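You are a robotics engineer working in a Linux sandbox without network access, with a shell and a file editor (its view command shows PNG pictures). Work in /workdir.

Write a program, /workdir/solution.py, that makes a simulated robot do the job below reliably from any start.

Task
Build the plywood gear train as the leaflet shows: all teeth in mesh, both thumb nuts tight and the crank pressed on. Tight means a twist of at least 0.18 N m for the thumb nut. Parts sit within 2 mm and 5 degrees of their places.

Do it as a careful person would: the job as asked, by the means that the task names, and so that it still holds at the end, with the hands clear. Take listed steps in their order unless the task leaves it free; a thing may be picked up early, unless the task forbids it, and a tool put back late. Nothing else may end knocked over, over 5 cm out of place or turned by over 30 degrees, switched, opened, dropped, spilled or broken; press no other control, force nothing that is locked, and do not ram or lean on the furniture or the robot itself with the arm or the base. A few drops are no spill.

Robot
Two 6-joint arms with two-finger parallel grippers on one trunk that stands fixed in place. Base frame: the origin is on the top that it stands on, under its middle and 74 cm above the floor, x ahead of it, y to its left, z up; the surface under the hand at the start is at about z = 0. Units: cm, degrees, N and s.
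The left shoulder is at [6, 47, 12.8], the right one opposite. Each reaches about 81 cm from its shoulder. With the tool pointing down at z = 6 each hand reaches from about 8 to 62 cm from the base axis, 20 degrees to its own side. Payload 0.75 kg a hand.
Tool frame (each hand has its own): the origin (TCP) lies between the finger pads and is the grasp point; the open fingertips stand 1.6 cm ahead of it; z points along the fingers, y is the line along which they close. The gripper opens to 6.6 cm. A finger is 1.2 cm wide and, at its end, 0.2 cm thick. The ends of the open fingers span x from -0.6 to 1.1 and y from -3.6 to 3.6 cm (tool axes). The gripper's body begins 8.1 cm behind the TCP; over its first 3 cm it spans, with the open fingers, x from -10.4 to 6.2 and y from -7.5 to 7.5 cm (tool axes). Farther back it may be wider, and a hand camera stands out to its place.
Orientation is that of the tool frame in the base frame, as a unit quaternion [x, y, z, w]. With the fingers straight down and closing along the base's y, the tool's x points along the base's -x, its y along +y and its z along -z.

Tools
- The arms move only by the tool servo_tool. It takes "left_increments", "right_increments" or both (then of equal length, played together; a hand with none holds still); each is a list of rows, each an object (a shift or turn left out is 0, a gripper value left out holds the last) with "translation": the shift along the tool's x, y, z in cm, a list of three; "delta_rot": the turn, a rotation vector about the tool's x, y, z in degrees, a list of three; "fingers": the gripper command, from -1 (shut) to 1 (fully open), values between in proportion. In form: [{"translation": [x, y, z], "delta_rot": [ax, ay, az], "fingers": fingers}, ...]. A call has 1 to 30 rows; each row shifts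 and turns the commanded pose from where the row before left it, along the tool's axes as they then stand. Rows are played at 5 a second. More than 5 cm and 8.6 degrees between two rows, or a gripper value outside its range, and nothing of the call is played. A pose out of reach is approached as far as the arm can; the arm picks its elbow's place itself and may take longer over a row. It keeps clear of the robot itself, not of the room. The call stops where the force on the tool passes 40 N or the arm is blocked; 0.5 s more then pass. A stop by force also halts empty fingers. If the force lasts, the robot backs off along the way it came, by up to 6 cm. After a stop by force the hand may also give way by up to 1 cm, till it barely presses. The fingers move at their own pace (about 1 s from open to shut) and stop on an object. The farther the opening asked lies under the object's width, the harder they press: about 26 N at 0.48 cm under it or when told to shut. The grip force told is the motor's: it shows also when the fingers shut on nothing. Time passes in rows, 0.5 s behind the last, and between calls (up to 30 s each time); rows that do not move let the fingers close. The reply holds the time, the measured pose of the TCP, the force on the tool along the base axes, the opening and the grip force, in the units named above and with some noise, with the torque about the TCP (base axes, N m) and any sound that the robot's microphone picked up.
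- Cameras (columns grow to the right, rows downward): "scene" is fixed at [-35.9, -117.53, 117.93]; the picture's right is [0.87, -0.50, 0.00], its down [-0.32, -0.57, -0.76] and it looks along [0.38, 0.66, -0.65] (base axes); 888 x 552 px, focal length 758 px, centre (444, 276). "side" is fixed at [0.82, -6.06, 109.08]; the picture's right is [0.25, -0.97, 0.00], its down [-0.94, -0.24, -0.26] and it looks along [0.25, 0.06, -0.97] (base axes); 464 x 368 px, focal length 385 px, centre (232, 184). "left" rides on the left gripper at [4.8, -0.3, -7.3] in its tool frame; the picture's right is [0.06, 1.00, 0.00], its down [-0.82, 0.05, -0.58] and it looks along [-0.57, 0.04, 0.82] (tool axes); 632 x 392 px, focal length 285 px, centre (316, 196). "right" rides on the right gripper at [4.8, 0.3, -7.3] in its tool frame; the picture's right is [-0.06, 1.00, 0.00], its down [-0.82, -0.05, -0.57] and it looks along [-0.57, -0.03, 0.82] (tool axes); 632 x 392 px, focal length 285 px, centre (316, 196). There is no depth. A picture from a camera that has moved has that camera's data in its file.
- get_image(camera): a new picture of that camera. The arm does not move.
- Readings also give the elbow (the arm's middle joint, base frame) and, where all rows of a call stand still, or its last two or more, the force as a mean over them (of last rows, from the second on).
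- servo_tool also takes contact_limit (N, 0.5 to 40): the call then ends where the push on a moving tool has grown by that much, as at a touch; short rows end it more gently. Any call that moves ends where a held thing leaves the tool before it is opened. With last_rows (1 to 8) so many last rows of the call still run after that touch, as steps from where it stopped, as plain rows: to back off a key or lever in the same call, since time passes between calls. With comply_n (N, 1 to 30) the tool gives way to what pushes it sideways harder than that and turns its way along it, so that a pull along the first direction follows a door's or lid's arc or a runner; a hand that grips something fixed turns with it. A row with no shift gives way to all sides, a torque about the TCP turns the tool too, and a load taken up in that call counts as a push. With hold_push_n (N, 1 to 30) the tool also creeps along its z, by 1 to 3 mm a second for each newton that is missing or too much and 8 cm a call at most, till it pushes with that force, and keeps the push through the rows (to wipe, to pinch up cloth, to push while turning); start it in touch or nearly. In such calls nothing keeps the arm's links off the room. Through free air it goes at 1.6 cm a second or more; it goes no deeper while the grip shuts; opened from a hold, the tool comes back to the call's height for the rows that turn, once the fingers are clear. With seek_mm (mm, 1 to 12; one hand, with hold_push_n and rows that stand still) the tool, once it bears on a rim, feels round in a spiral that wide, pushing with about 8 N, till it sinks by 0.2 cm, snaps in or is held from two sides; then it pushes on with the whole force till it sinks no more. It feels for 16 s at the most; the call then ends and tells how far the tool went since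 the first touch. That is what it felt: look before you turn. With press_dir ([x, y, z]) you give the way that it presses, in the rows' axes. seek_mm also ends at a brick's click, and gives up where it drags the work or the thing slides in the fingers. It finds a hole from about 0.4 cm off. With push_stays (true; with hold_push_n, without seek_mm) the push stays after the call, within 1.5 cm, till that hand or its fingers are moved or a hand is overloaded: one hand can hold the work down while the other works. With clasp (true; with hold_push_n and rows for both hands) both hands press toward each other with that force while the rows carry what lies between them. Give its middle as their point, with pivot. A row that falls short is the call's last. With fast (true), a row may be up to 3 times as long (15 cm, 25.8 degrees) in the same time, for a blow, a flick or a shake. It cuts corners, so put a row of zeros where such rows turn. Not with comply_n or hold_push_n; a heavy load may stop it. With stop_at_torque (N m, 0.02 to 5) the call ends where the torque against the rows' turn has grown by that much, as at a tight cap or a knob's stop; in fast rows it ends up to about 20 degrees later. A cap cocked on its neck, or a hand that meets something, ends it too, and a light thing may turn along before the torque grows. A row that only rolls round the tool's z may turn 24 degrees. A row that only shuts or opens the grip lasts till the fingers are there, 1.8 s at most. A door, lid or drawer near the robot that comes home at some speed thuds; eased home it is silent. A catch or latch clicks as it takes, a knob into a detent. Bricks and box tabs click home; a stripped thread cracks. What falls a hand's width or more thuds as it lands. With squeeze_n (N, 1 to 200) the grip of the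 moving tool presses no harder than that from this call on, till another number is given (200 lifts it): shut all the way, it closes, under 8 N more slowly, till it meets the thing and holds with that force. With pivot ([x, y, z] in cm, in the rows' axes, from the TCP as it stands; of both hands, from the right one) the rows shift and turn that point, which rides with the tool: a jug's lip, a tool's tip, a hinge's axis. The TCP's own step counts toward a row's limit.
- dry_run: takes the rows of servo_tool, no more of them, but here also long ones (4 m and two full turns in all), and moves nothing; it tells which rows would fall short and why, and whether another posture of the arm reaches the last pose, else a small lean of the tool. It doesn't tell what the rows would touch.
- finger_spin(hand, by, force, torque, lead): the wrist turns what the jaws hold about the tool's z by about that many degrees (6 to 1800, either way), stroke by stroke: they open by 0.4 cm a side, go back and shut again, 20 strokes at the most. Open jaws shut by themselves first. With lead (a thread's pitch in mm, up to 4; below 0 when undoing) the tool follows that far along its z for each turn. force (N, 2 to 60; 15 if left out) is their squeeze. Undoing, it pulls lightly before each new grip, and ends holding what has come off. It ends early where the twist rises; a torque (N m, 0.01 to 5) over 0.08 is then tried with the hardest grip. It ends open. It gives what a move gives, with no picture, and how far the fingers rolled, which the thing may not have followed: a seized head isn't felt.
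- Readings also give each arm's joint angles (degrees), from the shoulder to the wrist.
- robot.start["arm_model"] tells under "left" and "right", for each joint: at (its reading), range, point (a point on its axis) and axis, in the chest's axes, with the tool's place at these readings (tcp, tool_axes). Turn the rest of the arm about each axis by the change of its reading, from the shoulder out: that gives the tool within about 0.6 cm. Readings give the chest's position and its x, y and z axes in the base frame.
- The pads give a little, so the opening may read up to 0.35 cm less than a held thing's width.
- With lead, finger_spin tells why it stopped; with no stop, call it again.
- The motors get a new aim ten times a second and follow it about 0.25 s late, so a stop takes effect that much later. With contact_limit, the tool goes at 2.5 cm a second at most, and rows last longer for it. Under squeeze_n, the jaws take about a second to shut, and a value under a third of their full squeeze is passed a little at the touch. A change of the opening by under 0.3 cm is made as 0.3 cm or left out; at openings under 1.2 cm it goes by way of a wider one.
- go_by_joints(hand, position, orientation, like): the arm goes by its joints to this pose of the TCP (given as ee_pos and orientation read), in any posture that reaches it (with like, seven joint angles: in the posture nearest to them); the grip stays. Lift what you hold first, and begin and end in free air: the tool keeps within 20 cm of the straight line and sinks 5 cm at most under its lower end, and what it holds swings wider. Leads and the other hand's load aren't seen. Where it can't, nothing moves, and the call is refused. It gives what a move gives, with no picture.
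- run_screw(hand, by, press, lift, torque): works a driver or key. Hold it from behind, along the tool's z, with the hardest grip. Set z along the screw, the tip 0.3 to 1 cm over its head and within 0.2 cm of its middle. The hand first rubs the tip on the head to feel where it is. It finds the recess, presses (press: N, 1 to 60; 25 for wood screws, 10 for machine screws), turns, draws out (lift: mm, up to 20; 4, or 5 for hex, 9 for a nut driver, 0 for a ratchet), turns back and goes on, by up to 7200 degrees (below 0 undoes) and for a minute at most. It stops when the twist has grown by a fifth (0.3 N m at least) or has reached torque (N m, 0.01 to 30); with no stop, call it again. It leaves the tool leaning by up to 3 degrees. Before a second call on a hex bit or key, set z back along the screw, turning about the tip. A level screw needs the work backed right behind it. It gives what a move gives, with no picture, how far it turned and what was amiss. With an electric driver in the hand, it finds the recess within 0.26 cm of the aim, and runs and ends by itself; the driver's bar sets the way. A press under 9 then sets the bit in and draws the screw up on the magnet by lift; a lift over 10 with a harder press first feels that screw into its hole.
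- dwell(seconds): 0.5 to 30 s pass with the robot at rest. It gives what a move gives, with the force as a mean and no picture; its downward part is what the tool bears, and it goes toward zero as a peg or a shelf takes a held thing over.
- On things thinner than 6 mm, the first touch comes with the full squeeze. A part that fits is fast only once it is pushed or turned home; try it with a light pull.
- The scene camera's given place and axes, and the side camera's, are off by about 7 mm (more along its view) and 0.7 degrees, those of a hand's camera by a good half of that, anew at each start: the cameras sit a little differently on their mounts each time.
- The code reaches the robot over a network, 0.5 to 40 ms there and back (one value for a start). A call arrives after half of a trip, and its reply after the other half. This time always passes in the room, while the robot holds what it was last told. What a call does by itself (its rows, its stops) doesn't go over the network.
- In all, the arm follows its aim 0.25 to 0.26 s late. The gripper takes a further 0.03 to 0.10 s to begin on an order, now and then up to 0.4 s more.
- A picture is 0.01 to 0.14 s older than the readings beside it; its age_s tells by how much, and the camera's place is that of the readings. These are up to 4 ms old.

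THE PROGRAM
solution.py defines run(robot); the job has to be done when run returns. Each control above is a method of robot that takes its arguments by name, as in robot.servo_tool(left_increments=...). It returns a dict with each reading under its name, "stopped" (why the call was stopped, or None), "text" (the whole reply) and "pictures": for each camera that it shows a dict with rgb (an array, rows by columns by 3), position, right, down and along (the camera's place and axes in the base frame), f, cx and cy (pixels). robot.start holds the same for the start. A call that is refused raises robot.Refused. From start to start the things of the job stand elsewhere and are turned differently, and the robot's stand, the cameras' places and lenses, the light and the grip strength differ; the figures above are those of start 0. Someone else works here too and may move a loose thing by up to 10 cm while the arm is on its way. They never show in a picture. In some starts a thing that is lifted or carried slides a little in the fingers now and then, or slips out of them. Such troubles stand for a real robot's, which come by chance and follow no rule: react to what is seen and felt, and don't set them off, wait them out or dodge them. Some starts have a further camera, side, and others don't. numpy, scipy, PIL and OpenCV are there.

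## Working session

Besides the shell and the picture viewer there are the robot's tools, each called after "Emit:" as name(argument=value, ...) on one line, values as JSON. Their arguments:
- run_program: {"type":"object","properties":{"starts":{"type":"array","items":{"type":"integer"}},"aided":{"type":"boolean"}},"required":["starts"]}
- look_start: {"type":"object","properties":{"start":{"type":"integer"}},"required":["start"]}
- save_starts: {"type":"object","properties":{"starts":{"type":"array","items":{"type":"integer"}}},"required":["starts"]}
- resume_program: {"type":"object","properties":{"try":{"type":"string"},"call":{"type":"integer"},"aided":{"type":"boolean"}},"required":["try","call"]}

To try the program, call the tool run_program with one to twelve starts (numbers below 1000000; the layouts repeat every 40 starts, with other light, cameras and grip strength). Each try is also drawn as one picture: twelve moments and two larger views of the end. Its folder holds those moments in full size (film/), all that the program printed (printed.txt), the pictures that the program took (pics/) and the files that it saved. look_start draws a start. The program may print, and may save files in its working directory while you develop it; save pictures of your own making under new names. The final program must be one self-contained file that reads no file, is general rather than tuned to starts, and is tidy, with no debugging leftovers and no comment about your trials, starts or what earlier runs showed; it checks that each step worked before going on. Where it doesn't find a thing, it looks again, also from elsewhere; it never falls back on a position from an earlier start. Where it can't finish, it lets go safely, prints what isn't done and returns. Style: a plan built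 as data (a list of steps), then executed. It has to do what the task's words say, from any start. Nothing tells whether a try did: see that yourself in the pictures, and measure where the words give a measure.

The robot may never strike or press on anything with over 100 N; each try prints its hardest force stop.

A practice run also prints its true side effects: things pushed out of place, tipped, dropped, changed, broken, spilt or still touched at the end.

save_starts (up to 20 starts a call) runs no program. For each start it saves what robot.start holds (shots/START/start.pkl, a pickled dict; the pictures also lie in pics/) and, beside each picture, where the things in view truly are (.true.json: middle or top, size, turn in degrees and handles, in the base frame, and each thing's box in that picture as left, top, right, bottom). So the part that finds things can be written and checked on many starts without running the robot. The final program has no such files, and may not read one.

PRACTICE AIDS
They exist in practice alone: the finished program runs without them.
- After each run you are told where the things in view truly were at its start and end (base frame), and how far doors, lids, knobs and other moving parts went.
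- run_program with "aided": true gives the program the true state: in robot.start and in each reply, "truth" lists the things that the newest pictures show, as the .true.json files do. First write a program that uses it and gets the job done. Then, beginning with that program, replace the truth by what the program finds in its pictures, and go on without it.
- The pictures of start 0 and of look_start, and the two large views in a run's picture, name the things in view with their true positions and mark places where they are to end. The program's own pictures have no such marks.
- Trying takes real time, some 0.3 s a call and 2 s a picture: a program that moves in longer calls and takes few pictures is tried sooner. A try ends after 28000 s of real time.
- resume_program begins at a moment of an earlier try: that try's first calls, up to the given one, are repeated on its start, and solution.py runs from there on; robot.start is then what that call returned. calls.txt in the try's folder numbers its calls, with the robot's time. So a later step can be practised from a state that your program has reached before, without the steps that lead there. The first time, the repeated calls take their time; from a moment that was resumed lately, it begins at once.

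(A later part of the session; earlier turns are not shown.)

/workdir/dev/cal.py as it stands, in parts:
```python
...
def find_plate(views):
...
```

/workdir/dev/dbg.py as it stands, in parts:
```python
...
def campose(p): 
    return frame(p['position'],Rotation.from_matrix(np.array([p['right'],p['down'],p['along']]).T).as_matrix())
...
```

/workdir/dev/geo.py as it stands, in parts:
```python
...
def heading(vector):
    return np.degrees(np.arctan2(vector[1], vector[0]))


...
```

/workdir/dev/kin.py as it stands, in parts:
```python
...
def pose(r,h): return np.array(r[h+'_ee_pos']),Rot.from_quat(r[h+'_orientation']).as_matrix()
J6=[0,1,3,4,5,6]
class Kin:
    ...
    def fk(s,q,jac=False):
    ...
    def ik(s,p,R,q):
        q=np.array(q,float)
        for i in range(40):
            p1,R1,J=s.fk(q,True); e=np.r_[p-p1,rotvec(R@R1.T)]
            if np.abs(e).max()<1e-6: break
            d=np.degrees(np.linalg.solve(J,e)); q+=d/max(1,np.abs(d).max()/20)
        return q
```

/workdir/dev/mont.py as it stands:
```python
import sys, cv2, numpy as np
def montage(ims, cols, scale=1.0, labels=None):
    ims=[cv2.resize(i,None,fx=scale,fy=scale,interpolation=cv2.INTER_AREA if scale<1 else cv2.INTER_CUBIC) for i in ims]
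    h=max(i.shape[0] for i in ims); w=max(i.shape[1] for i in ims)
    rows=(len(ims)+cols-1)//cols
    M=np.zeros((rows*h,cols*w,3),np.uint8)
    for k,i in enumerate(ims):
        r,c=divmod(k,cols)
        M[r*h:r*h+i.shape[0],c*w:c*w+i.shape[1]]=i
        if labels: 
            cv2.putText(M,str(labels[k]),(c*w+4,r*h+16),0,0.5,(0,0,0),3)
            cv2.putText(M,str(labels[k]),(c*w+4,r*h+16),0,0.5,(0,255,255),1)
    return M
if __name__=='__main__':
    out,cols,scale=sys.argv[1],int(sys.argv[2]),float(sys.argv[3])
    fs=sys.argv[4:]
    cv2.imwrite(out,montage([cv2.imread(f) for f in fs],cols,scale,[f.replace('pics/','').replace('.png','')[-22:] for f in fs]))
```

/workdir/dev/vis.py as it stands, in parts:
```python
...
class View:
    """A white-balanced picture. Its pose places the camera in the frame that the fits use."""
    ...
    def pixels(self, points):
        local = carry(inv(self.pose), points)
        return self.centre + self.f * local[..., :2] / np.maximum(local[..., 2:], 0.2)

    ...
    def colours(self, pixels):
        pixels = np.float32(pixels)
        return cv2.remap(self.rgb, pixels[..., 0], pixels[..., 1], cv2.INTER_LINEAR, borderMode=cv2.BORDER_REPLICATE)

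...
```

View /workdir/tmp/m.png

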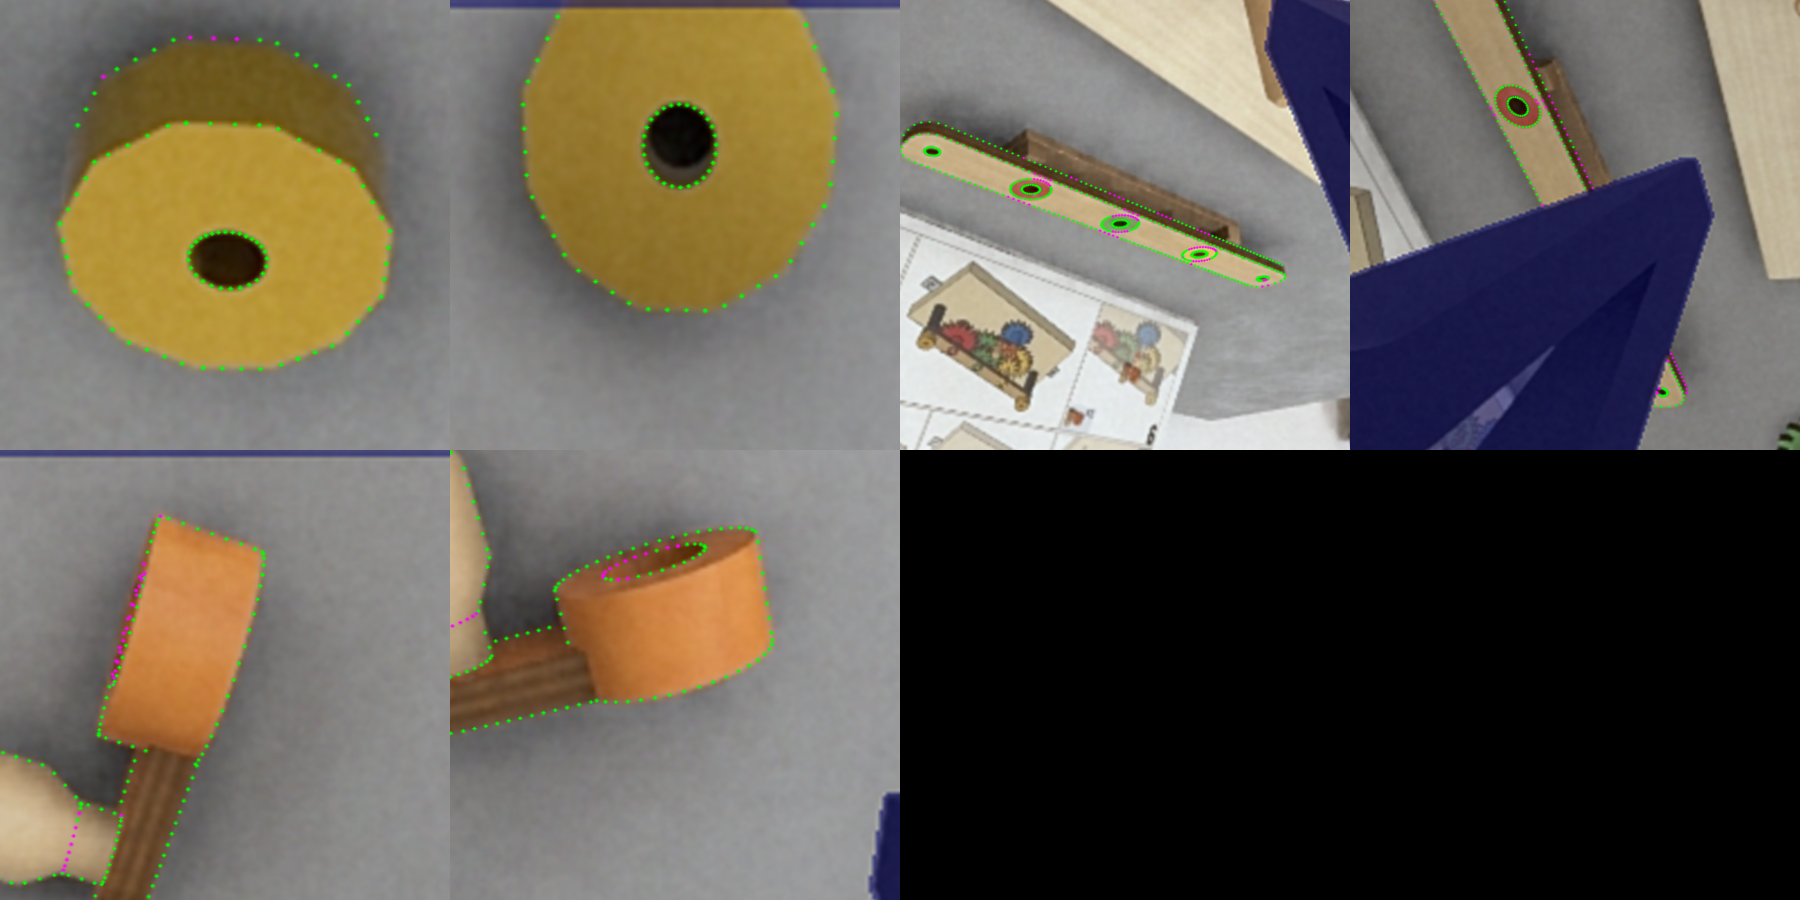

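```bash
cd /workdir; python -c "
import json
for s in (0,):
  for c in ('scene',):
    print(json.dumps(json.load(open([f for f in __import__('glob').glob(f'shots/{s}/pics/*{c}*.true.json')][0]))))
"; cat solution.py
```

```text
{"time_s": 0.0, "things": [{"name": "short spacer", "centre": [28.4, 14.0, 0.6], "size": [2.0, 2.0, 1.1], "yaw": 21.0, "tilt": 0, "foot_top_z": [0.0, 1.1], "box": [404, 253, 412, 262]}, {"name": "tall spacer", "centre": [28.4, 27.4, 1.1], "size": [2.0, 2.0, 2.2], "yaw": -133.0, "tilt": 0, "foot_top_z": [0.0, 2.2], "box": [380, 222, 388, 233]}, {"name": "black pillar", "centre": [21.4, -11.8, 2.1], "size": [2.0, 2.0, 4.1], "yaw": -52.0, "tilt": 0, "foot_top_z": [0.0, 4.1], "box": [430, 316, 439, 336]}, {"name": "black pillar", "centre": [16.8, -8.5, 2.1], "size": [2.0, 2.0, 4.1], "yaw": -48.0, "tilt": 0, "foot_top_z": [0.0, 4.1], "box": [404, 314, 414, 334]}, {"name": "blue gear", "centre": [23.8, 39.9, 2.2], "size": [6.3, 6.2, 4.3], "yaw": 75.0, "tilt": 0, "foot_top_z": [0.0, 4.3], "box": [336, 198, 360, 219]}, {"name": "yellow gear", "centre": [16.9, 4.9, 0.9], "size": [8.7, 8.7, 1.8], "yaw": 123.0, "tilt": 0, "foot_top_z": [0.0, 1.8], "box": [364, 282, 402, 308]}, {"name": "green gear", "centre": [38.7, 23.9, 0.9], "size": [8.7, 8.7, 1.8], "yaw": 99.0, "tilt": 0, "foot_top_z": [0.0, 1.8], "box": [409, 214, 442, 236]}, {"name": "red gear", "centre": [5.0, -28.8, 0.9], "size": [7.9, 7.8, 1.8], "yaw": 130.0, "tilt": 0, "foot_top_z": [0.0, 1.8], "box": [385, 396, 424, 429]}, {"name": "gear bridge", "centre": [48.7, 4.6, 1.7], "size": [24.8, 2.4, 0.6], "yaw": -86.0, "tilt": 0, "foot_top_z": [1.4, 2.0], "box": [486, 233, 532, 277]}, {"name": "thumb nut", "centre": [54.5, -24.2, 0.7], "size": [2.8, 2.8, 1.3], "yaw": 37.0, "tilt": 0, "foot_top_z": [0.0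, 1.3], "box": [582, 306, 595, 317]}, {"name": "thumb nut", "centre": [35.1, -27.7, 0.7], "size": [2.8, 2.8, 1.3], "yaw": -39.0, "tilt": 0, "foot_top_z": [0.0, 1.3], "box": [520, 346, 534, 359]}, {"name": "orange crank", "centre": [47.6, -31.4, 1.0], "size": [4.7, 2.4, 3.0], "yaw": -18.0, "tilt": 90, "foot_top_z": [-0.5, 2.6], "box": [572, 333, 596, 348]}, {"name": "bridge rest", "centre": [48.7, 4.6, 0.7], "size": [15.0, 3.0, 1.4], "yaw": -86.0, "tilt": 0, "foot_top_z": [0.0, 1.4], "box": [500, 257, 516, 272]}, {"name": "leaflet", "centre": [67.6, 3.1, 13.3], "size": [42.0, 19.3, 26.5], "yaw": -92.0, "tilt": 0, "foot_top_z": [0.0, 26.5], "box": [499, 102, 650, 293]}]}
import numpy as np
from scipy.spatial.transform import Rotation as Rot
DOWN=np.diag([-1.,1,-1])
def rot(v): return Rot.from_rotvec(v).as_matrix()
def rotvec(R): return Rot.from_matrix(R).as_rotvec()
def Ry(a): return rot([0,np.radians(a),0])
def Rz(a): return rot([0,0,np.radians(a)])
def ori(yaw,tilt=0): return Rz(yaw)@Ry(-tilt)@DOWN
def pose(r,h): return np.array(r[h+'_ee_pos']),Rot.from_quat(r[h+'_orientation']).as_matrix()
J6=[0,1,3,4,5,6]
class Kin:
    def __init__(s,start,h):
        m=start['arm_model'][h]; c=np.array(start['chest position'])
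        s.q0=np.array(m['at'])[J6]; s.pt=np.array(m['point'])[J6]+c
        s.ax=np.array(m['axis'])[J6]; s.ax/=np.linalg.norm(s.ax,axis=1)[:,None]
        s.p0=np.array(m['tcp'])+c; s.R0=Rot.from_matrix(np.array(m['tool_axes']).T).as_matrix()
        s.lim=np.array(m['range'])[J6]
    def fk(s,q,jac=False):
        R=np.eye(3);t=np.zeros(3);A=[];P=[]
        for j in range(6):
            A.append(R@s.ax[j]);P.append(R@s.pt[j]+t)
            Q=rot(s.ax[j]*np.radians(q[j]-s.q0[j]))
            t=t+R@(s.pt[j]-Q@s.pt[j]);R=R@Q
        p=R@s.p0+t;R=R@s.R0
        if not jac: return p,R
        A=np.array(A);return p,R,np.vstack([np.cross(A,p-np.array(P)).T,A.T])
    def ik(s,p,R,q):
        q=np.array(q,float)
        for i in range(40):
            p1,R1,J=s.fk(q,True); e=np.r_[p-p1,rotvec(R@R1.T)]
            if np.abs(e).max()<1e-6: break
            d=np.degrees(np.linalg.solve(J,e)); q+=d/max(1,np.abs(d).max()/20)
        return q
import pickle
SH={'left':np.array([6,47,12.8]),'right':np.array([6,-47,12.8])}
def run(robot):
    log=[]
    try: main(robot,log)
    finally: pickle.dump(dict(start={k:v for k,v in robot.start.items() if k!='pictures'},log=log),open('log.pkl','wb'))
def main(robot,log):
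    cmd={h:pose(robot.start,h) for h in('left','right')}
    K={h:Kin(robot.start,h) for h in cmd}
    def move(h,p,R,fingers=None,tag='',**kw):
        p0,R0=cmd[h]; p=np.array(p,float)
        d=np.linalg.norm(p-20*R[:,2]-SH[h])
        if d>59: return None
        rv=rotvec(R0.T@R)
        n=int(max(1,np.ceil(np.linalg.norm(p-p0)/4.5),np.ceil(np.degrees(np.linalg.norm(rv))/8.4)))
        rows=[];Rc=R0
        for i in range(n):
            rows.append(dict(translation=list(Rc.T@(p-p0)/n),delta_rot=list(np.degrees(rv)/n)))
            if fingers is not None: rows[-1]['fingers']=fingers
            Rc=Rc@rot(rv/n)
        r=robot.servo_tool(**{h+'_increments':rows},**kw)
        cmd[h]=(p,R)
        log.append(dict(tag=tag,hand=h,cmd=(p,R),reading={k:v for k,v in r.items() if k!='pictures'}))
        return r
    def shot(h):
        log[-1]['pic']=robot.get_image(camera=h)['pictures'][h]
    def view(h,target,yaw,tilt,dist,below=22):
        R=ori(yaw,tilt)
        a=np.radians(35-below)
        ray=R@np.array([-np.sin(a),0,np.cos(a)])
        p=np.array(target)-ray*dist-R@np.array([4.8,0,-7.3])
        if move(h,p,R,tag='base'): shot(h)
    move('left',[25,32,22],ori(-30))
    for h,sg in (('right',1),('left',-1)):
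        move(h,[28,-sg*15,20],ori(sg*30))
        for tx,ty,yaw,tilt,dist in ((28,-3,0,0,26),(28,-3,30,0,24),(28,-3,60,0,24),(28,-3,90,0,24),(28,-6,120,0,24),(28,0,90,20,24),(28,0,55,20,24),(28,3,55,35,26),(28,0,20,25,24),(28,0,-15,15,24),(28,-6,-30,0,22),(28,-6,30,-15,24),(28,0,55,10,30),(28,0,55,10,21)):
            view(h,[tx,sg*ty,1.5],sg*yaw,tilt,dist)
        move(h,[29,-sg*3,13],ori(sg*45,10))
        q=K[h].ik(*cmd[h],np.array(log[-1]['reading'][h+'_joint angles'])[J6])
        for k,s in enumerate([1]*5+[-1]*10+[1]*8):
            q=q+s*np.array([.2,.25,-.3,.4,.4,.4]); move(h,*K[h].fk(q),tag='step')
            if k%2==0: shot(h)
        robot.dwell(seconds=2); move(h,*cmd[h],tag='step')
        move(h,[29,-sg*5,16],ori(sg*45,0))
        for f in (0.4,-0.15,-0.4,-1,1):
            move(h,*cmd[h],fingers=f,tag='fingers'); shot(h)
        move(h,[25,-sg*32,22],ori(sg*30))
```

```bash
cd /workdir/dev
cat > d1.py <<'E'
from cal import *
import json,glob
T={}
for s in range(40):
    st=pickle.load(open(f'/workdir/shots/{s}/start.pkl','rb'))
    th={}
    for f in glob.glob(f'/workdir/shots/{s}/pics/*.true.json'):
        for t in json.load(open(f))['things']: th[(t['name'],tuple(t['centre']))]=t
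    V=[]
    for c in ('scene','side'):
        p=st['pictures'][c]; 
        v=View(p,[1,1,1],campose(p)); 
        px=v.pixels(np.array([[x,y,0] for x in range(10,55,2) for y in range(-35,35,2)],float)); col=v.colours(px[None])[0]
        V.append(View(p,np.median(col,0),campose(p)))
    P=find_plate(V)
    T[s]=dict(things=list(th.values()),plate=P)
    g=lambda n:[t for t in th.values() if t['name']==n]
    L=g('leaflet')[0];B=g('gear bridge')[0];C=g('orange crank')
    print(s,len(th),'plate',P[:2,3].round(1),round(heading(P[:,0])),'leaf',L['centre'][:2],L['yaw'],L['size'],'bridge',B['centre'][:2],B['yaw'],'crank',[(c['centre'][:2],c['yaw']) for c in C])
pickle.dump(T,open('layouts.pkl','wb'))
print(st['arm_model']['left']['range'], st['left_ee_pos'],st['right_ee_pos'])
E
python d1.py
```

```text
0 14 plate [34.4 -6.3] 3 leaf [67.6, 3.1] -92.0 [42.0, 19.3, 26.5] bridge [48.7, 4.6] -86.0 crank [([47.6, -31.4], -18.0)]
1 14 plate [35.5  5.4] 0 leaf [65.7, -2.1] -92.0 [42.0, 19.3, 26.5] bridge [47.1, 11.7] -67.0 crank [([46.1, -6.6], 116.0)]
2 14 plate [33.6 -1.3] 3 leaf [66.8, -8.4] -89.0 [42.0, 19.3, 26.5] bridge [46.1, 8.4] -81.0 crank [([50.6, -19.9], -9.0)]
3 14 plate [34.5 -0.1] 0 leaf [65.6, 5.8] -90.0 [42.0, 19.3, 26.5] bridge [47.0, -8.2] -106.0 crank [([22.8, -10.7], 82.0)]
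4 14 plate [27.5 10.4] 3 leaf [65.0, 3.4] -87.0 [42.0, 19.3, 26.5] bridge [41.6, 5.5] -94.0 crank [([13.4, -3.5], 158.0)]
5 14 plate [29.  -0.1] 0 leaf [62.2, -8.0] -86.0 [42.0, 19.3, 26.5] bridge [42.1, -12.0] -112.0 crank [([27.5, -26.4], 153.0)]
6 14 plate [35.3  4.1] -3 leaf [68.6, 8.2] -96.0 [42.0, 19.3, 26.5] bridge [45.0, 7.0] -96.0 crank [([9.1, -10.7], -105.0)]
7 14 plate [29.5  9.9] 0 leaf [61.5, 17.7] -93.0 [42.0, 19.3, 26.5] bridge [39.2, 9.2] -96.0 crank [([14.3, -26.1], 31.0)]
8 14 plate [30.5  9.9] 0 leaf [62.6, 21.8] -101.0 [42.0, 19.3, 26.5] bridge [41.0, -0.8] -95.0 crank [([33.2, -10.6], -70.0)]
9 14 plate [25.8 -5. ] -3 leaf [57.8, -4.4] -85.0 [42.0, 19.3, 26.5] bridge [38.7, -2.3] -94.0 crank [([38.0, -30.1], -85.0)]
10 14 plate [35.5 -6.1] 0 leaf [67.3, 6.1] -95.0 [42.0, 19.3, 26.5] bridge [47.5, -10.4] -82.0 crank [([6.3, -22.6], 161.0)]
11 14 plate [35.   2.9] 0 leaf [66.0, -5.0] -89.0 [42.0, 19.3, 26.5] bridge [43.7, -6.9] -108.0 crank [([30.1, -31.0], 9.0)]
12 14 plate [34.  -5.1] 0 leaf [66.4, -6.0] -89.0 [42.0, 19.3, 26.5] bridge [45.2, 3.2] -90.0 crank [([17.8, -28.4], -34.0)]
13 14 plate [33.3 -4.8] -3 leaf [70.1, -4.9] -88.0 [42.0, 19.3, 26.5] bridge [50.2, -7.2] -75.0 crank [([22.1, -23.7], 48.0)]Traceback (most recent call last):
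  File "/workdir/dev/d1.py", line 18, in <module>
    L=g('leaflet')[0];B=g('gear bridge')[0];C=g('orange crank')
      ~~~~~~~~~~~~^^^
IndexError: list index out of range
```

```bash
cd /workdir; python dev/mont.py tmp/m.png 2 1.0 shots/3/pics/000_scene.png shots/11/pics/000_scene.png shots/3/pics/000_left.png shots/11/pics/000_right.png; ls shots/3/pics
```

```text
000_left.json
000_left.png
000_left.true.json
000_right.json
000_right.png
000_right.true.json
000_scene.json
000_scene.png
000_scene.true.json
000_side.json
000_side.png
000_side.true.json
```

```bash
cd /workdir/dev; sed -i "s/L=g('leaflet')\[0\]/L=(g('leaflet')+[dict(centre=[0,0],yaw=0,size=0)])[0]/" d1.py; python d1.py | tail -28; python -c "
import pickle
T=pickle.load(open('layouts.pkl','rb'))
print([ (t['name']) for t in T[14]['things']])"
```

```text
13 14 plate [33.3 -4.8] -3 leaf [70.1, -4.9] -88.0 [42.0, 19.3, 26.5] bridge [50.2, -7.2] -75.0 crank [([22.1, -23.7], 48.0)]
14 12 plate [35.5  2.9] 0 leaf [0, 0] 0 0 bridge [46.0, -5.6] -93.0 crank [([35.2, -35.6], -15.0)]
15 14 plate [30.   9.9] 0 leaf [63.7, 16.2] -92.0 [42.0, 19.3, 26.5] bridge [45.5, 7.0] -68.0 crank [([17.0, -26.2], -100.0)]
16 14 plate [30.   5.4] 0 leaf [58.6, -1.6] -90.0 [42.0, 19.3, 26.5] bridge [42.6, -1.4] -97.0 crank [([24.5, -20.1], 161.0)]
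17 14 plate [34.5  5.4] 0 leaf [67.7, -4.5] -88.0 [42.0, 19.3, 26.5] bridge [47.4, 0.9] -84.0 crank [([29.2, -25.1], 75.0)]
18 14 plate [ 34.5 -11.6] 0 leaf [64.0, -18.2] -94.0 [42.0, 19.3, 26.5] bridge [46.8, -11.4] -99.0 crank [([26.4, -47.5], -90.0)]
19 14 plate [35.   4.9] 0 leaf [65.8, 7.7] -86.0 [42.0, 19.3, 26.5] bridge [48.1, 7.0] -101.0 crank [([8.8, -31.6], -168.0)]
20 14 plate [35.  -5.6] 0 leaf [69.0, -5.8] -97.0 [42.0, 19.3, 26.5] bridge [46.5, -7.0] -90.0 crank [([20.2, -20.5], 159.0)]
21 14 plate [30.8  5. ] 3 leaf [64.0, 10.6] -84.0 [42.0, 19.3, 26.5] bridge [44.4, 1.8] -75.0 crank [([1.3, -23.8], -3.0)]
22 14 plate [28.8 -5.6] 3 leaf [63.8, -1.1] -92.0 [42.0, 19.3, 26.5] bridge [41.7, -3.1] -81.0 crank [([6.1, -10.3], -142.0)]
23 14 plate [34.   4.4] 0 leaf [69.3, 9.0] -89.0 [42.0, 19.3, 26.5] bridge [50.9, 4.6] -88.0 crank [([12.8, 3.6], -42.0)]
24 14 plate [30.  -9.6] 0 leaf [65.9, 4.5] -91.0 [42.0, 19.3, 26.5] bridge [41.3, -7.3] -93.0 crank [([12.2, -19.3], -139.0)]
25 14 plate [30.  -0.6] 0 leaf [64.6, -4.0] -96.0 [42.0, 19.3, 26.5] bridge [43.8, 2.8] -78.0 crank [([42.1, -15.1], -63.0)]
26 14 plate [34.  -1.1] 0 leaf [68.7, 2.2] -92.0 [42.0, 19.3, 26.5] bridge [50.3, -2.2] -97.0 crank [([37.9, -24.8], 125.0)]
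27 14 plate [35.2  4.6] 6 leaf [70.3, 13.4] -93.0 [42.0, 19.3, 26.5] bridge [46.4, 1.3] -86.0 crank [([50.2, -16.7], 160.0)]
28 14 plate [35.  -5.1] 0 leaf [67.8, 1.5] -96.0 [42.0, 19.3, 26.5] bridge [48.3, -7.6] -70.0 crank [([14.6, -16.3], 31.0)]
29 14 plate [31.3  4. ] 3 leaf [57.4, 3.2] -99.0 [42.0, 19.3, 26.5] bridge [40.6, -1.8] -90.0 crank [([24.9, -15.7], -50.0)]
30 14 plate [35.  -4.6] 0 leaf [67.8, -7.9] -90.0 [42.0, 19.3, 26.5] bridge [50.4, -5.9] -88.0 crank [([15.0, -34.3], 45.0)]
31 14 plate [34.2 -5.9] -3 leaf [63.2, -9.5] -88.0 [42.0, 19.3, 26.5] bridge [44.6, -8.8] -89.0 crank [([43.0, -36.9], -158.0)]
32 14 plate [29.6 -1.1] 3 leaf [60.3, -2.6] -88.0 [42.0, 19.3, 26.5] bridge [39.2, -7.2] -86.0 crank [([35.0, -28.4], 71.0)]
33 14 plate [33.5 -9.1] 0 leaf [67.1, -21.1] -83.0 [42.0, 19.3, 26.5] bridge [47.1, -10.0] -92.0 crank [([46.5, -37.7], 83.0)]
34 14 plate [30.5 -1.1] 0 leaf [62.9, -1.8] -96.0 [42.0, 19.3, 26.5] bridge [40.1, -11.8] -95.0 crank [([46.5, -20.9], -166.0)]
35 14 plate [34.5 -6.1] 0 leaf [64.6, -7.5] -90.0 [42.0, 19.3, 26.5] bridge [44.3, -9.4] -91.0 crank [([24.2, -37.7], -5.0)]
36 14 plate [29.4 -6.1] 3 leaf [65.4, -6.1] -87.0 [42.0, 19.3, 26.5] bridge [43.0, -8.0] -101.0 crank [([13.4, -14.8], 29.0)]
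37 14 plate [33.5 -5.1] 0 leaf [67.5, -6.4] -91.0 [42.0, 19.3, 26.5] bridge [45.0, 0.1] -97.0 crank [([50.1, -22.1], 173.0)]
38 12 plate [25.   4.9] 0 leaf [0, 0] 0 0 bridge [36.4, -0.6] -93.0 crank [([9.9, -20.8], -63.0)]
39 14 plate [24.5  4.4] 0 leaf [60.9, 8.7] -91.0 [42.0, 19.3, 26.5] bridge [37.4, 2.5] -99.0 crank [([43.6, -14.2], -174.0)]
[[-175.0, 175.0], [-104.0, 70.0], [0.0, 0.0], [2.0, 178.0], [-175.0, 175.0], [-105.0, 126.0], [-175.0, 175.0]] [31.12, 16.84, 26.92] [34.64, -5.95, 23.93]
['short spacer', 'tall spacer', 'black pillar', 'black pillar', 'blue gear', 'yellow gear', 'green gear', 'red gear', 'gear bridge', 'thumb nut', 'thumb nut', 'orange crank']
```

View /workdir/tmp/m.png

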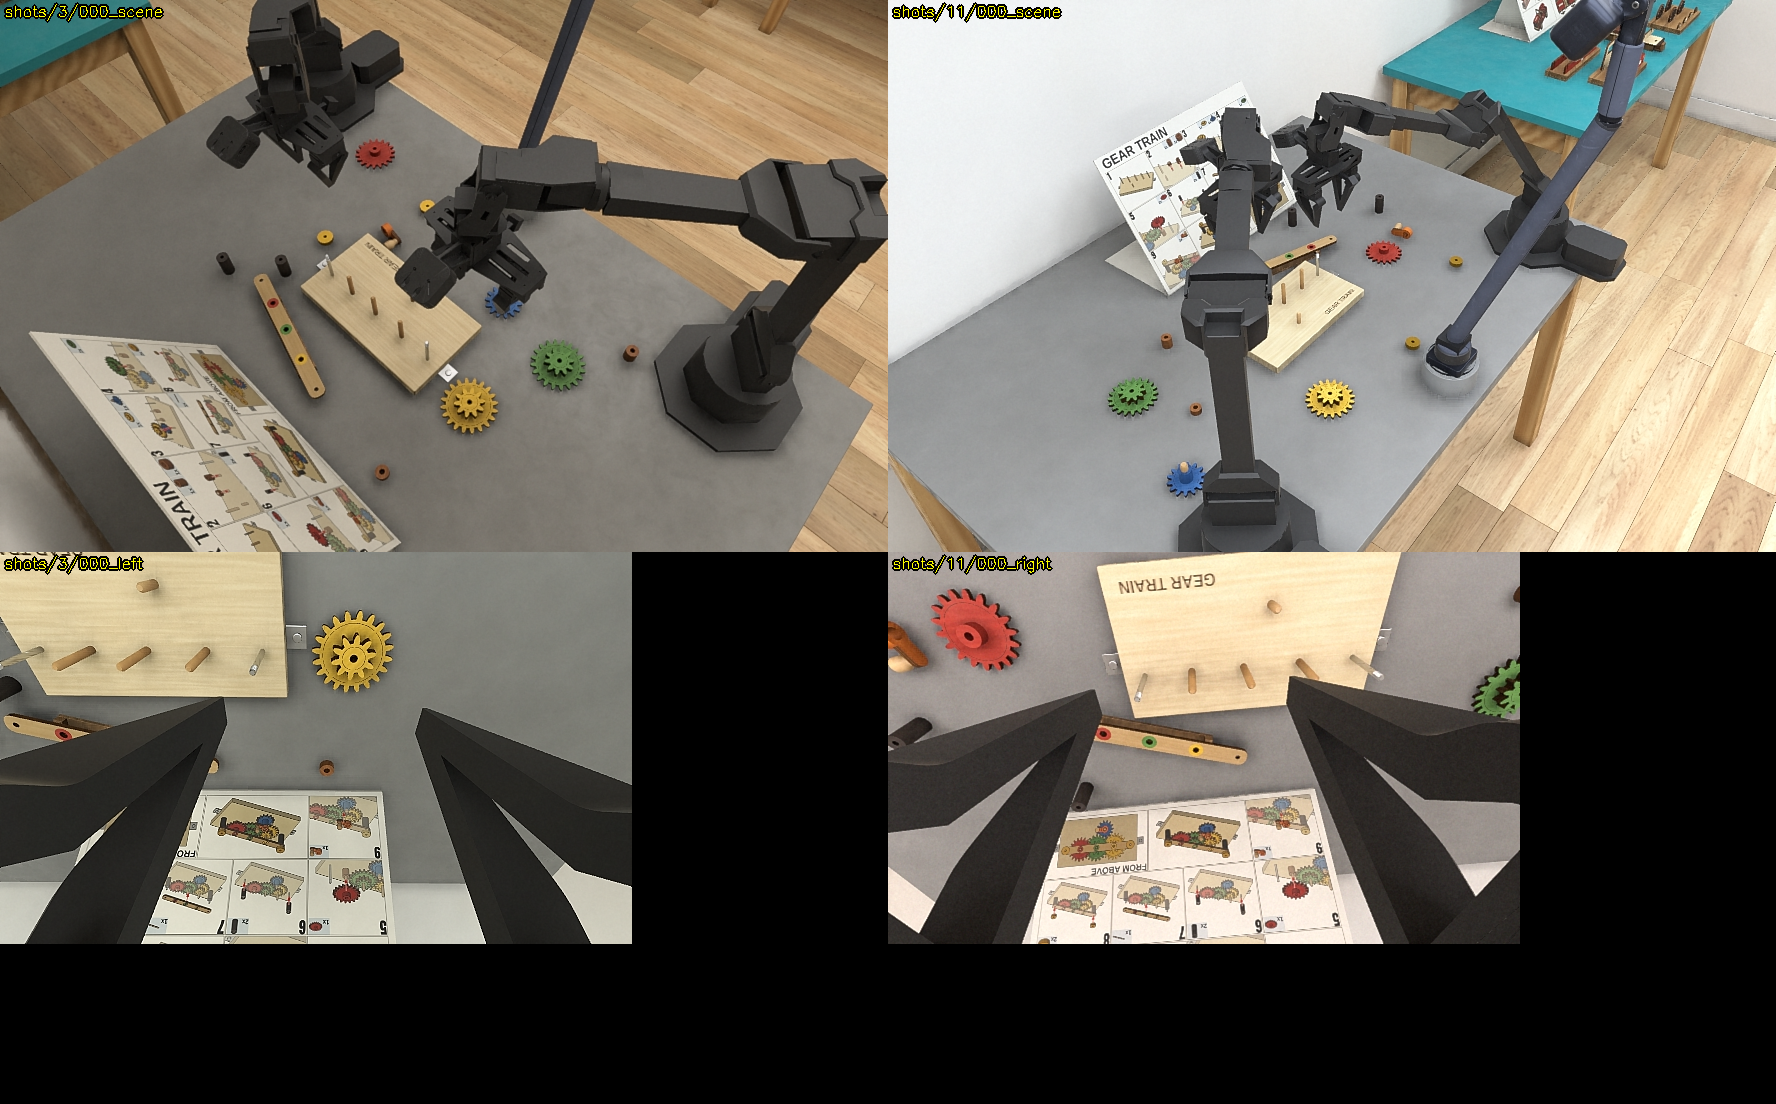

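```bash
cd /workdir/dev; cat > e1.py <<'E'
import pickle,numpy as np
from kin import *
np.set_printoptions(precision=2,suppress=True,linewidth=200)
for s in (0,2,8):
    D=pickle.load(open(f'/workdir/runs/006_start{s}/log.pkl','rb'))
    for h in('right','left'):
        K=Kin(D['start'],h); A=[];T=[];S=[];last=None;G=[]
        for e in D['log']:
            if e['hand']!=h: continue
            r=e['reading']; q=np.array(r[h+'_joint angles'])[J6]
            q=K.ik(*pose(r,h),q); qc=K.ik(*e['cmd'],q)
            J=K.fk(q,True)[2]; tau=J[:3].T@np.array(r[h+'_contact_force'])/100+J[3:].T@np.array(r[h+'_moment'])
            A.append(qc-q);T.append(tau);S.append(np.zeros(6) if last is None else q-last);last=q;G.append(e['tag'])
        A,T,S=map(np.array,(A,T,S))
        print(s,h,len(A))
        for j in range(6):
            c=np.polyfit(T[:,j],A[:,j],1); mv=np.abs(S[:,j])>1
            up,dn=mv&(S[:,j]>0),mv&(S[:,j]<0)
            print('  j',j,'deg/Nm %.2f off %.2f res %.3f'%(c[0],c[1],np.std(A[:,j]-np.polyval(c,T[:,j]))),'| lag up %.2f±%.2f dn %.2f±%.2f'%(A[up,j].mean(),A[up,j].std(),A[dn,j].mean(),A[dn,j].std()),'| tau up %.2f±%.2f dn %.2f±%.2f'%(T[up,j].mean(),T[up,j].std(),T[dn,j].mean(),T[dn,j].std()))
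        if s==0 and h=='right':
            for g,a,t,d in zip(G,A,T,S): print(g,d,a,t)
E
python e1.py; cd ..; python dev/mont.py tmp/m.png 2 0.8 shots/14/pics/000_scene.png shots/38/pics/000_scene.png shots/14/pics/000_left.png shots/38/pics/000_right.png
```

```text
0 right 46
  j 0 deg/Nm -0.44 off -0.20 res 0.252 | lag up 0.12±0.15 dn -0.52±0.28 | tau up -0.21±0.35 dn 0.15±0.38
  j 1 deg/Nm 0.24 off -0.28 res 0.516 | lag up 0.31±0.15 dn -0.70±0.33 | tau up 0.55±1.12 dn -0.14±0.28
  j 2 deg/Nm -0.12 off -0.02 res 0.334 | lag up 0.30±0.33 dn -0.66±0.33 | tau up -2.59±0.82 dn 3.41±0.49
  j 3 deg/Nm -0.48 off 0.37 res 0.185 | lag up 0.51±0.11 dn 0.51±0.28 | tau up 0.10±0.06 dn -0.14±0.13
  j 4 deg/Nm 0.02 off -0.05 res 0.260 | lag up 0.15±0.14 dn -0.11±0.31 | tau up 2.38±0.41 dn -1.60±0.88
  j 5 deg/Nm -2.29 off -0.25 res 0.237 | lag up 0.04±0.28 dn -0.65±0.18 | tau up -0.11±0.06 dn 0.10±0.02
 [0. 0. 0. 0. 0. 0.] [ 0.25 -0.66  0.44  0.2  -0.25 -0.22] [-0.01  0.02 -2.1   0.01 -1.58  0.09]
base [  9.38  19.99 -28.88  -0.14   8.6   38.54] [-0.08  0.46 -0.79  0.36  0.12  0.29] [ 0.16  1.37  3.72  0.09  2.62 -0.15]
base [ -0.32   0.19   3.34   0.01  -3.86 -29.98] [-0.47 -0.08  0.16  0.34  0.06 -0.45] [ 0.02 -0.9  -2.04  0.04 -1.27  0.07]
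base [ -0.46  -0.05   0.12   0.06   0.11 -30.03] [-0.36 -0.27  0.43  0.25 -0.19 -0.77] [ 0.37  0.01 -0.16  0.17 -0.19  0.11]
base [ -0.32  -0.01   0.07  -0.06  -0.24 -30.56] [-0.4  -0.12  0.13  0.29  0.14 -0.56] [ 0.44 -1.02 -2.21  0.18 -1.31  0.09]
base [ -2.03  -4.61   8.31   0.06  -2.88 -32.02] [-0.34 -1.05  0.58  0.21 -0.23 -0.5 ] [ 0.82 -0.74 -3.69  0.44 -2.6   0.11]
base [ -3.92 -10.84  20.3   11.86 -26.08  21.05] [-0.39 -0.78  0.33  0.5  -0.07  0.29] [-0.1  -0.22 -3.15  0.05 -2.05 -0.14]
base [ 10.22  -2.41   3.61 -16.99  -4.19  52.19] [ 0.37 -0.83  0.06  0.13  0.3   0.28] [-0.29 -0.08 -3.17 -0.28 -2.15 -0.09]
base [  6.13  -9.75  18.38 -13.36 -20.9   16.25] [ 0.1  -1.12  0.59  0.44 -0.37 -0.49] [-0.03  0.14 -2.84 -0.31 -1.6  -0.07]
base [  6.21  14.78 -23.3   -5.84  29.02  36.83] [ 0.09  0.15 -0.94  0.98  0.34 -0.26] [-0.84  0.25  2.56 -0.01  1.73 -0.17]
base [ -3.8   18.38 -33.86   9.17  26.5   22.12] [-0.41  0.41 -0.8   0.44  0.18  0.16] [-0.46  1.18  3.65  0.11  2.81 -0.14]
base [-13.95  -9.93  18.16  14.76  -8.17   1.99] [-0.42 -0.32 -0.47  0.69  0.36 -0.15] [ 0.26 -0.13 -3.36  0.05 -2.6   0.03]
base [  4.52  -7.68  -0.77  -2.06  -0.58 -79.42] [ 0.13 -0.67 -0.75  0.63  0.28 -0.61] [-0.06  0.19 -1.52  0.   -1.26  0.13]
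base [ -0.14   6.82   2.78   0.3  -11.22  -0.44] [-0.64  0.43  0.49  0.39 -0.47 -0.66] [-0.08 -1.53 -1.29 -0.   -0.26  0.11]
 [-2.49  0.7   1.78 -1.38 -2.18  7.13] [-0.59  0.32  0.65  0.4  -0.46  0.22] [-0.07 -1.71 -1.39 -0.12 -0.25 -0.12]
step [-0.04  0.3   0.05  0.36  0.09  0.39] [-0.35  0.27  0.3   0.43 -0.15  0.23] [-0.4  -0.05  1.23 -0.26  0.93 -0.12]
step [ 0.01  0.36 -0.09  0.23  0.58  0.86] [-0.16  0.16  0.09  0.61 -0.33 -0.23] [ 0.06  0.8   2.98 -0.05  1.91 -0.15]
step [-0.01  0.15 -0.01  0.3   0.2   0.28] [ 0.05  0.26 -0.2   0.71 -0.13 -0.11] [-0.31  0.14  2.02 -0.19  1.44 -0.13]
step [ 0.02  0.09 -0.06  0.74  0.24  0.09] [ 0.22  0.41 -0.44  0.37  0.03  0.2 ] [-0.44  0.79  2.77 -0.19  1.78 -0.01]
step [0.17 0.25 0.03 0.27 0.07 0.62] [ 0.25  0.41 -0.77  0.51  0.36 -0.02] [-0.64  0.84  3.46 -0.39  2.27 -0.16]
step [ 0.05 -0.   -0.2  -0.09  0.28 -0.04] [-0.    0.16 -0.28  0.19 -0.32 -0.38] [-0.17  1.15  3.64  0.07  2.26  0.11]
step [-0.    0.11 -0.19 -0.48 -0.26 -0.13] [-0.2  -0.2   0.21  0.27 -0.46 -0.65] [-0.2  -0.49  0.11  0.09  0.38  0.1 ]
step [ 0.01 -0.11  0.28 -0.47 -0.68 -0.26] [-0.41 -0.33  0.23  0.34 -0.18 -0.79] [ 0.48 -0.81 -2.59  0.27 -1.56  0.15]
step [-0.11  0.08  0.04 -0.28 -0.31 -0.54] [-0.5  -0.67  0.5   0.23 -0.27 -0.65] [ 0.2  -0.29 -2.19  0.17 -1.49  0.15]
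step [-0.3  -0.08  0.43 -0.25 -0.56 -0.83] [-0.4  -0.83  0.36  0.07 -0.11 -0.22] [ 0.13 -0.52 -3.09  0.1  -2.09  0.11]
step [-0.26 -0.04  0.21 -0.48 -0.2  -0.12] [-0.34 -1.04  0.46  0.15 -0.3  -0.51] [ 0.72  0.2  -2.25  0.37 -1.77  0.17]
step [-0.31 -0.12  0.29 -0.33 -0.48 -0.71] [-0.22 -1.18  0.47  0.08 -0.23 -0.19] [ 0.42 -0.12 -3.74  0.22 -2.78  0.16]
step [-0.1  -0.16  0.16 -0.4  -0.29 -0.02] [-0.33 -1.27  0.61  0.08 -0.34 -0.58] [ 0.13 -0.2  -3.43  0.05 -2.49  0.09]
step [-0.21 -0.23  0.27 -0.33 -0.35 -0.72] [-0.32 -1.29  0.63  0.01 -0.39 -0.26] [-0.13 -0.18 -3.51 -0.   -2.54  0.15]
step [-0.04 -0.33  0.47 -0.44 -0.68 -0.39] [-0.48 -1.22  0.47  0.05 -0.11 -0.27] [ 0.38  0.06 -3.21  0.16 -2.43  0.12]
step [-0.11 -0.09  0.12  0.01 -0.04  0.  ] [-0.18 -0.88  0.04  0.44  0.34  0.13] [-0.03 -0.02 -2.98 -0.09 -2.18 -0.08]
step [ 0.05 -0.01 -0.04  0.26  0.74  0.34] [-0.02 -0.61 -0.22  0.58 -0.01  0.18] [-0.58  0.87  0.11 -0.32 -0.34 -0.08]
step [-0.   -0.08  0.15  0.46 -0.02  0.49] [ 0.18 -0.29 -0.67  0.51  0.41  0.1 ] [-0.16  0.76  1.19 -0.17  0.51 -0.13]
step [ 0.01  0.08 -0.62  0.4   0.99  0.14] [ 0.37 -0.12 -0.34  0.51 -0.18  0.36] [-1.17  1.79  3.26 -0.43  1.67 -0.07]
step [ 0.36 -0.09 -0.07  0.35  0.13  0.62] [ 0.22  0.22 -0.58  0.57  0.09  0.15] [-0.07  1.36  3.08 -0.1   1.72 -0.14]
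step [ 0.17 -0.03  0.02  0.47  0.05  0.3 ] [ 0.24  0.5  -0.9   0.5   0.43  0.25] [-0.47  0.92  2.07 -0.32  1.21 -0.18]
step [ 0.29  0.44 -0.68  0.41  0.78  0.66] [ 0.16  0.31 -0.52  0.49  0.05 -0.01] [-0.57  0.96  3.6  -0.29  2.31 -0.15]
step [ 0.27  0.26 -0.23  0.35  0.41  0.43] [ 0.08  0.3  -0.59  0.54  0.04 -0.04] [-0.58  0.9   3.52 -0.3   2.27 -0.12]
step [ 0.06  0.11 -0.27 -0.01  0.16  0.06] [ 0.02  0.2  -0.32  0.55 -0.12 -0.1 ] [-0.31  1.02  2.98 -0.18  1.82 -0.11]
 [-2.66  1.73 -9.46  2.33 15.92 -3.94] [-0.31  0.09 -0.09  0.41 -0.04 -0.67] [0.45 1.47 3.72 0.19 2.37 0.1 ]
fingers [-0.05  0.04 -0.08  0.16  0.06 -0.16] [-0.27  0.05 -0.01  0.25 -0.1  -0.51] [0.13 0.84 2.37 0.15 1.62 0.04]
fingers [ 0.02  0.02 -0.03 -0.07 -0.08  0.02] [-0.28  0.03  0.03  0.32 -0.02 -0.53] [0.44 0.02 1.04 0.27 0.92 0.02]
fingers [ 0.01 -0.05  0.11 -0.07 -0.15 -0.03] [-0.29  0.08 -0.08  0.4   0.13 -0.5 ] [0.08 0.02 1.1  0.05 1.   0.02]
fingers [ 0.01  0.05 -0.1  -0.03  0.37  0.01] [-0.3   0.03  0.01  0.43 -0.24 -0.51] [0.1  0.71 2.98 0.16 2.09 0.06]
fingers [-0.06  0.01 -0.03  0.15  0.2  -0.02] [-0.25  0.02  0.05  0.28 -0.44 -0.49] [ 0.12  0.56  0.78  0.05  0.36 -0.04]
 [-22.07 -46.62  45.08   0.4    0.61  -7.48] [-1.17 -0.14  0.32 -0.12  0.38 -1.01] [ 0.19 -0.17 -2.35  0.16 -1.42  0.11]
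0 left 47
  j 0 deg/Nm -0.44 off -0.18 res 0.266 | lag up 0.10±0.13 dn -0.44±0.24 | tau up -0.31±0.40 dn 0.10±0.40
  j 1 deg/Nm 0.19 off -0.16 res 0.537 | lag up 0.40±0.40 dn -0.76±0.40 | tau up 0.73±0.87 dn 0.01±0.75
  j 2 deg/Nm -0.13 off -0.20 res 0.335 | lag up 0.40±0.27 dn -0.73±0.61 | tau up -2.71±0.85 dn 3.55±0.36
  j 3 deg/Nm -0.26 off 0.37 res 0.220 | lag up 0.63±0.06 dn 0.44±0.22 | tau up 0.07±0.10 dn -0.09±0.11
  j 4 deg/Nm 0.02 off 0.03 res 0.247 | lag up -0.00±0.21 dn 0.05±0.34 | tau up 1.76±1.54 dn -1.37±1.37
  j 5 deg/Nm -2.82 off -0.34 res 0.259 | lag up 0.03±0.23 dn -0.74±0.24 | tau up -0.09±0.04 dn 0.09±0.03
2 right 46
  j 0 deg/Nm -0.19 off -0.08 res 0.199 | lag up 0.11±0.16 dn -0.13±0.17 | tau up -0.04±0.43 dn -0.08±0.50
  j 1 deg/Nm 0.13 off -0.01 res 0.562 | lag up 0.75±0.27 dn -0.52±0.32 | tau up 0.71±1.16 dn 0.10±0.97
  j 2 deg/Nm -0.17 off -0.12 res 0.317 | lag up 0.28±0.37 dn -1.14±0.38 | tau up -2.60±0.85 dn 3.72±0.33
  j 3 deg/Nm -0.78 off 0.24 res 0.223 | lag up 0.38±0.13 dn 0.31±0.33 | tau up -0.04±0.02 dn 0.05±0.15
  j 4 deg/Nm 0.07 off -0.08 res 0.228 | lag up 0.35±0.21 dn -0.26±0.26 | tau up 1.74±1.54 dn -1.54±0.86
  j 5 deg/Nm -2.25 off -0.03 res 0.255 | lag up 0.36±0.25 dn -0.53±0.23 | tau up -0.08±0.07 dn 0.11±0.02
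2 left 47
  j 0 deg/Nm -0.35 off -0.13 res 0.234 | lag up 0.11±0.14 dn -0.35±0.16 | tau up -0.31±0.34 dn -0.14±0.30
  j 1 deg/Nm 0.20 off -0.55 res 0.569 | lag up 0.17±0.27 dn -0.97±0.39 | tau up 0.67±1.16 dn 0.22±0.98
  j 2 deg/Nm -0.15 off 0.21 res 0.336 | lag up 0.67±0.28 dn -0.61±0.33 | tau up -2.45±0.90 dn 3.73±0.46
  j 3 deg/Nm -0.56 off 0.47 res 0.226 | lag up 0.70±0.08 dn 0.63±0.20 | tau up -0.01±0.18 dn -0.09±0.10
  j 4 deg/Nm 0.03 off -0.26 res 0.284 | lag up 0.09±0.18 dn -0.35±0.26 | tau up 2.70±0.39 dn -1.02±1.26
  j 5 deg/Nm -2.43 off -0.19 res 0.252 | lag up 0.07±0.43 dn -0.59±0.17 | tau up -0.07±0.06 dn 0.10±0.01
8 right 46
  j 0 deg/Nm -0.28 off -0.05 res 0.243 | lag up 0.21±0.12 dn -0.18±0.28 | tau up -0.37±0.52 dn 0.03±0.41
  j 1 deg/Nm 0.24 off 0.14 res 0.559 | lag up 0.99±0.08 dn -0.27±0.28 | tau up 0.59±1.20 dn 0.21±0.53
  j 2 deg/Nm -0.17 off -0.42 res 0.241 | lag up -0.06±0.15 dn -1.37±0.09 | tau up -2.19±0.69 dn 3.50±0.27
  j 3 deg/Nm -0.68 off 0.03 res 0.223 | lag up 0.24±0.22 dn 0.10±0.35 | tau up 0.02±0.04 dn -0.15±0.06
  j 4 deg/Nm 0.07 off 0.08 res 0.239 | lag up 0.54±0.17 dn 0.08±0.19 | tau up 1.64±1.48 dn -1.42±0.77
  j 5 deg/Nm -2.14 off 0.05 res 0.260 | lag up 0.34±0.31 dn -0.29±0.43 | tau up -0.09±0.06 dn 0.12±0.02
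8 left 47
  j 0 deg/Nm -0.52 off -0.15 res 0.238 | lag up 0.07±0.13 dn -0.52±0.19 | tau up -0.16±0.38 dn 0.04±0.27
  j 1 deg/Nm 0.13 off -0.59 res 0.546 | lag up 0.02±0.13 dn -1.16±0.30 | tau up 0.75±0.96 dn 0.08±0.95
  j 2 deg/Nm -0.16 off -0.03 res 0.286 | lag up 0.49±0.23 dn -0.94±0.17 | tau up -2.59±0.71 dn 3.67±0.44
  j 3 deg/Nm -0.36 off 0.74 res 0.209 | lag up 1.01±0.20 dn 0.81±0.08 | tau up 0.06±0.14 dn -0.05±0.20
  j 4 deg/Nm 0.04 off -0.23 res 0.283 | lag up 0.20±0.17 dn -0.25±0.38 | tau up 1.88±1.56 dn -1.11±1.29
  j 5 deg/Nm -2.30 off -0.20 res 0.214 | lag up 0.07±0.25 dn -0.68±0.19 | tau up -0.10±0.04 dn 0.11±0.02
```

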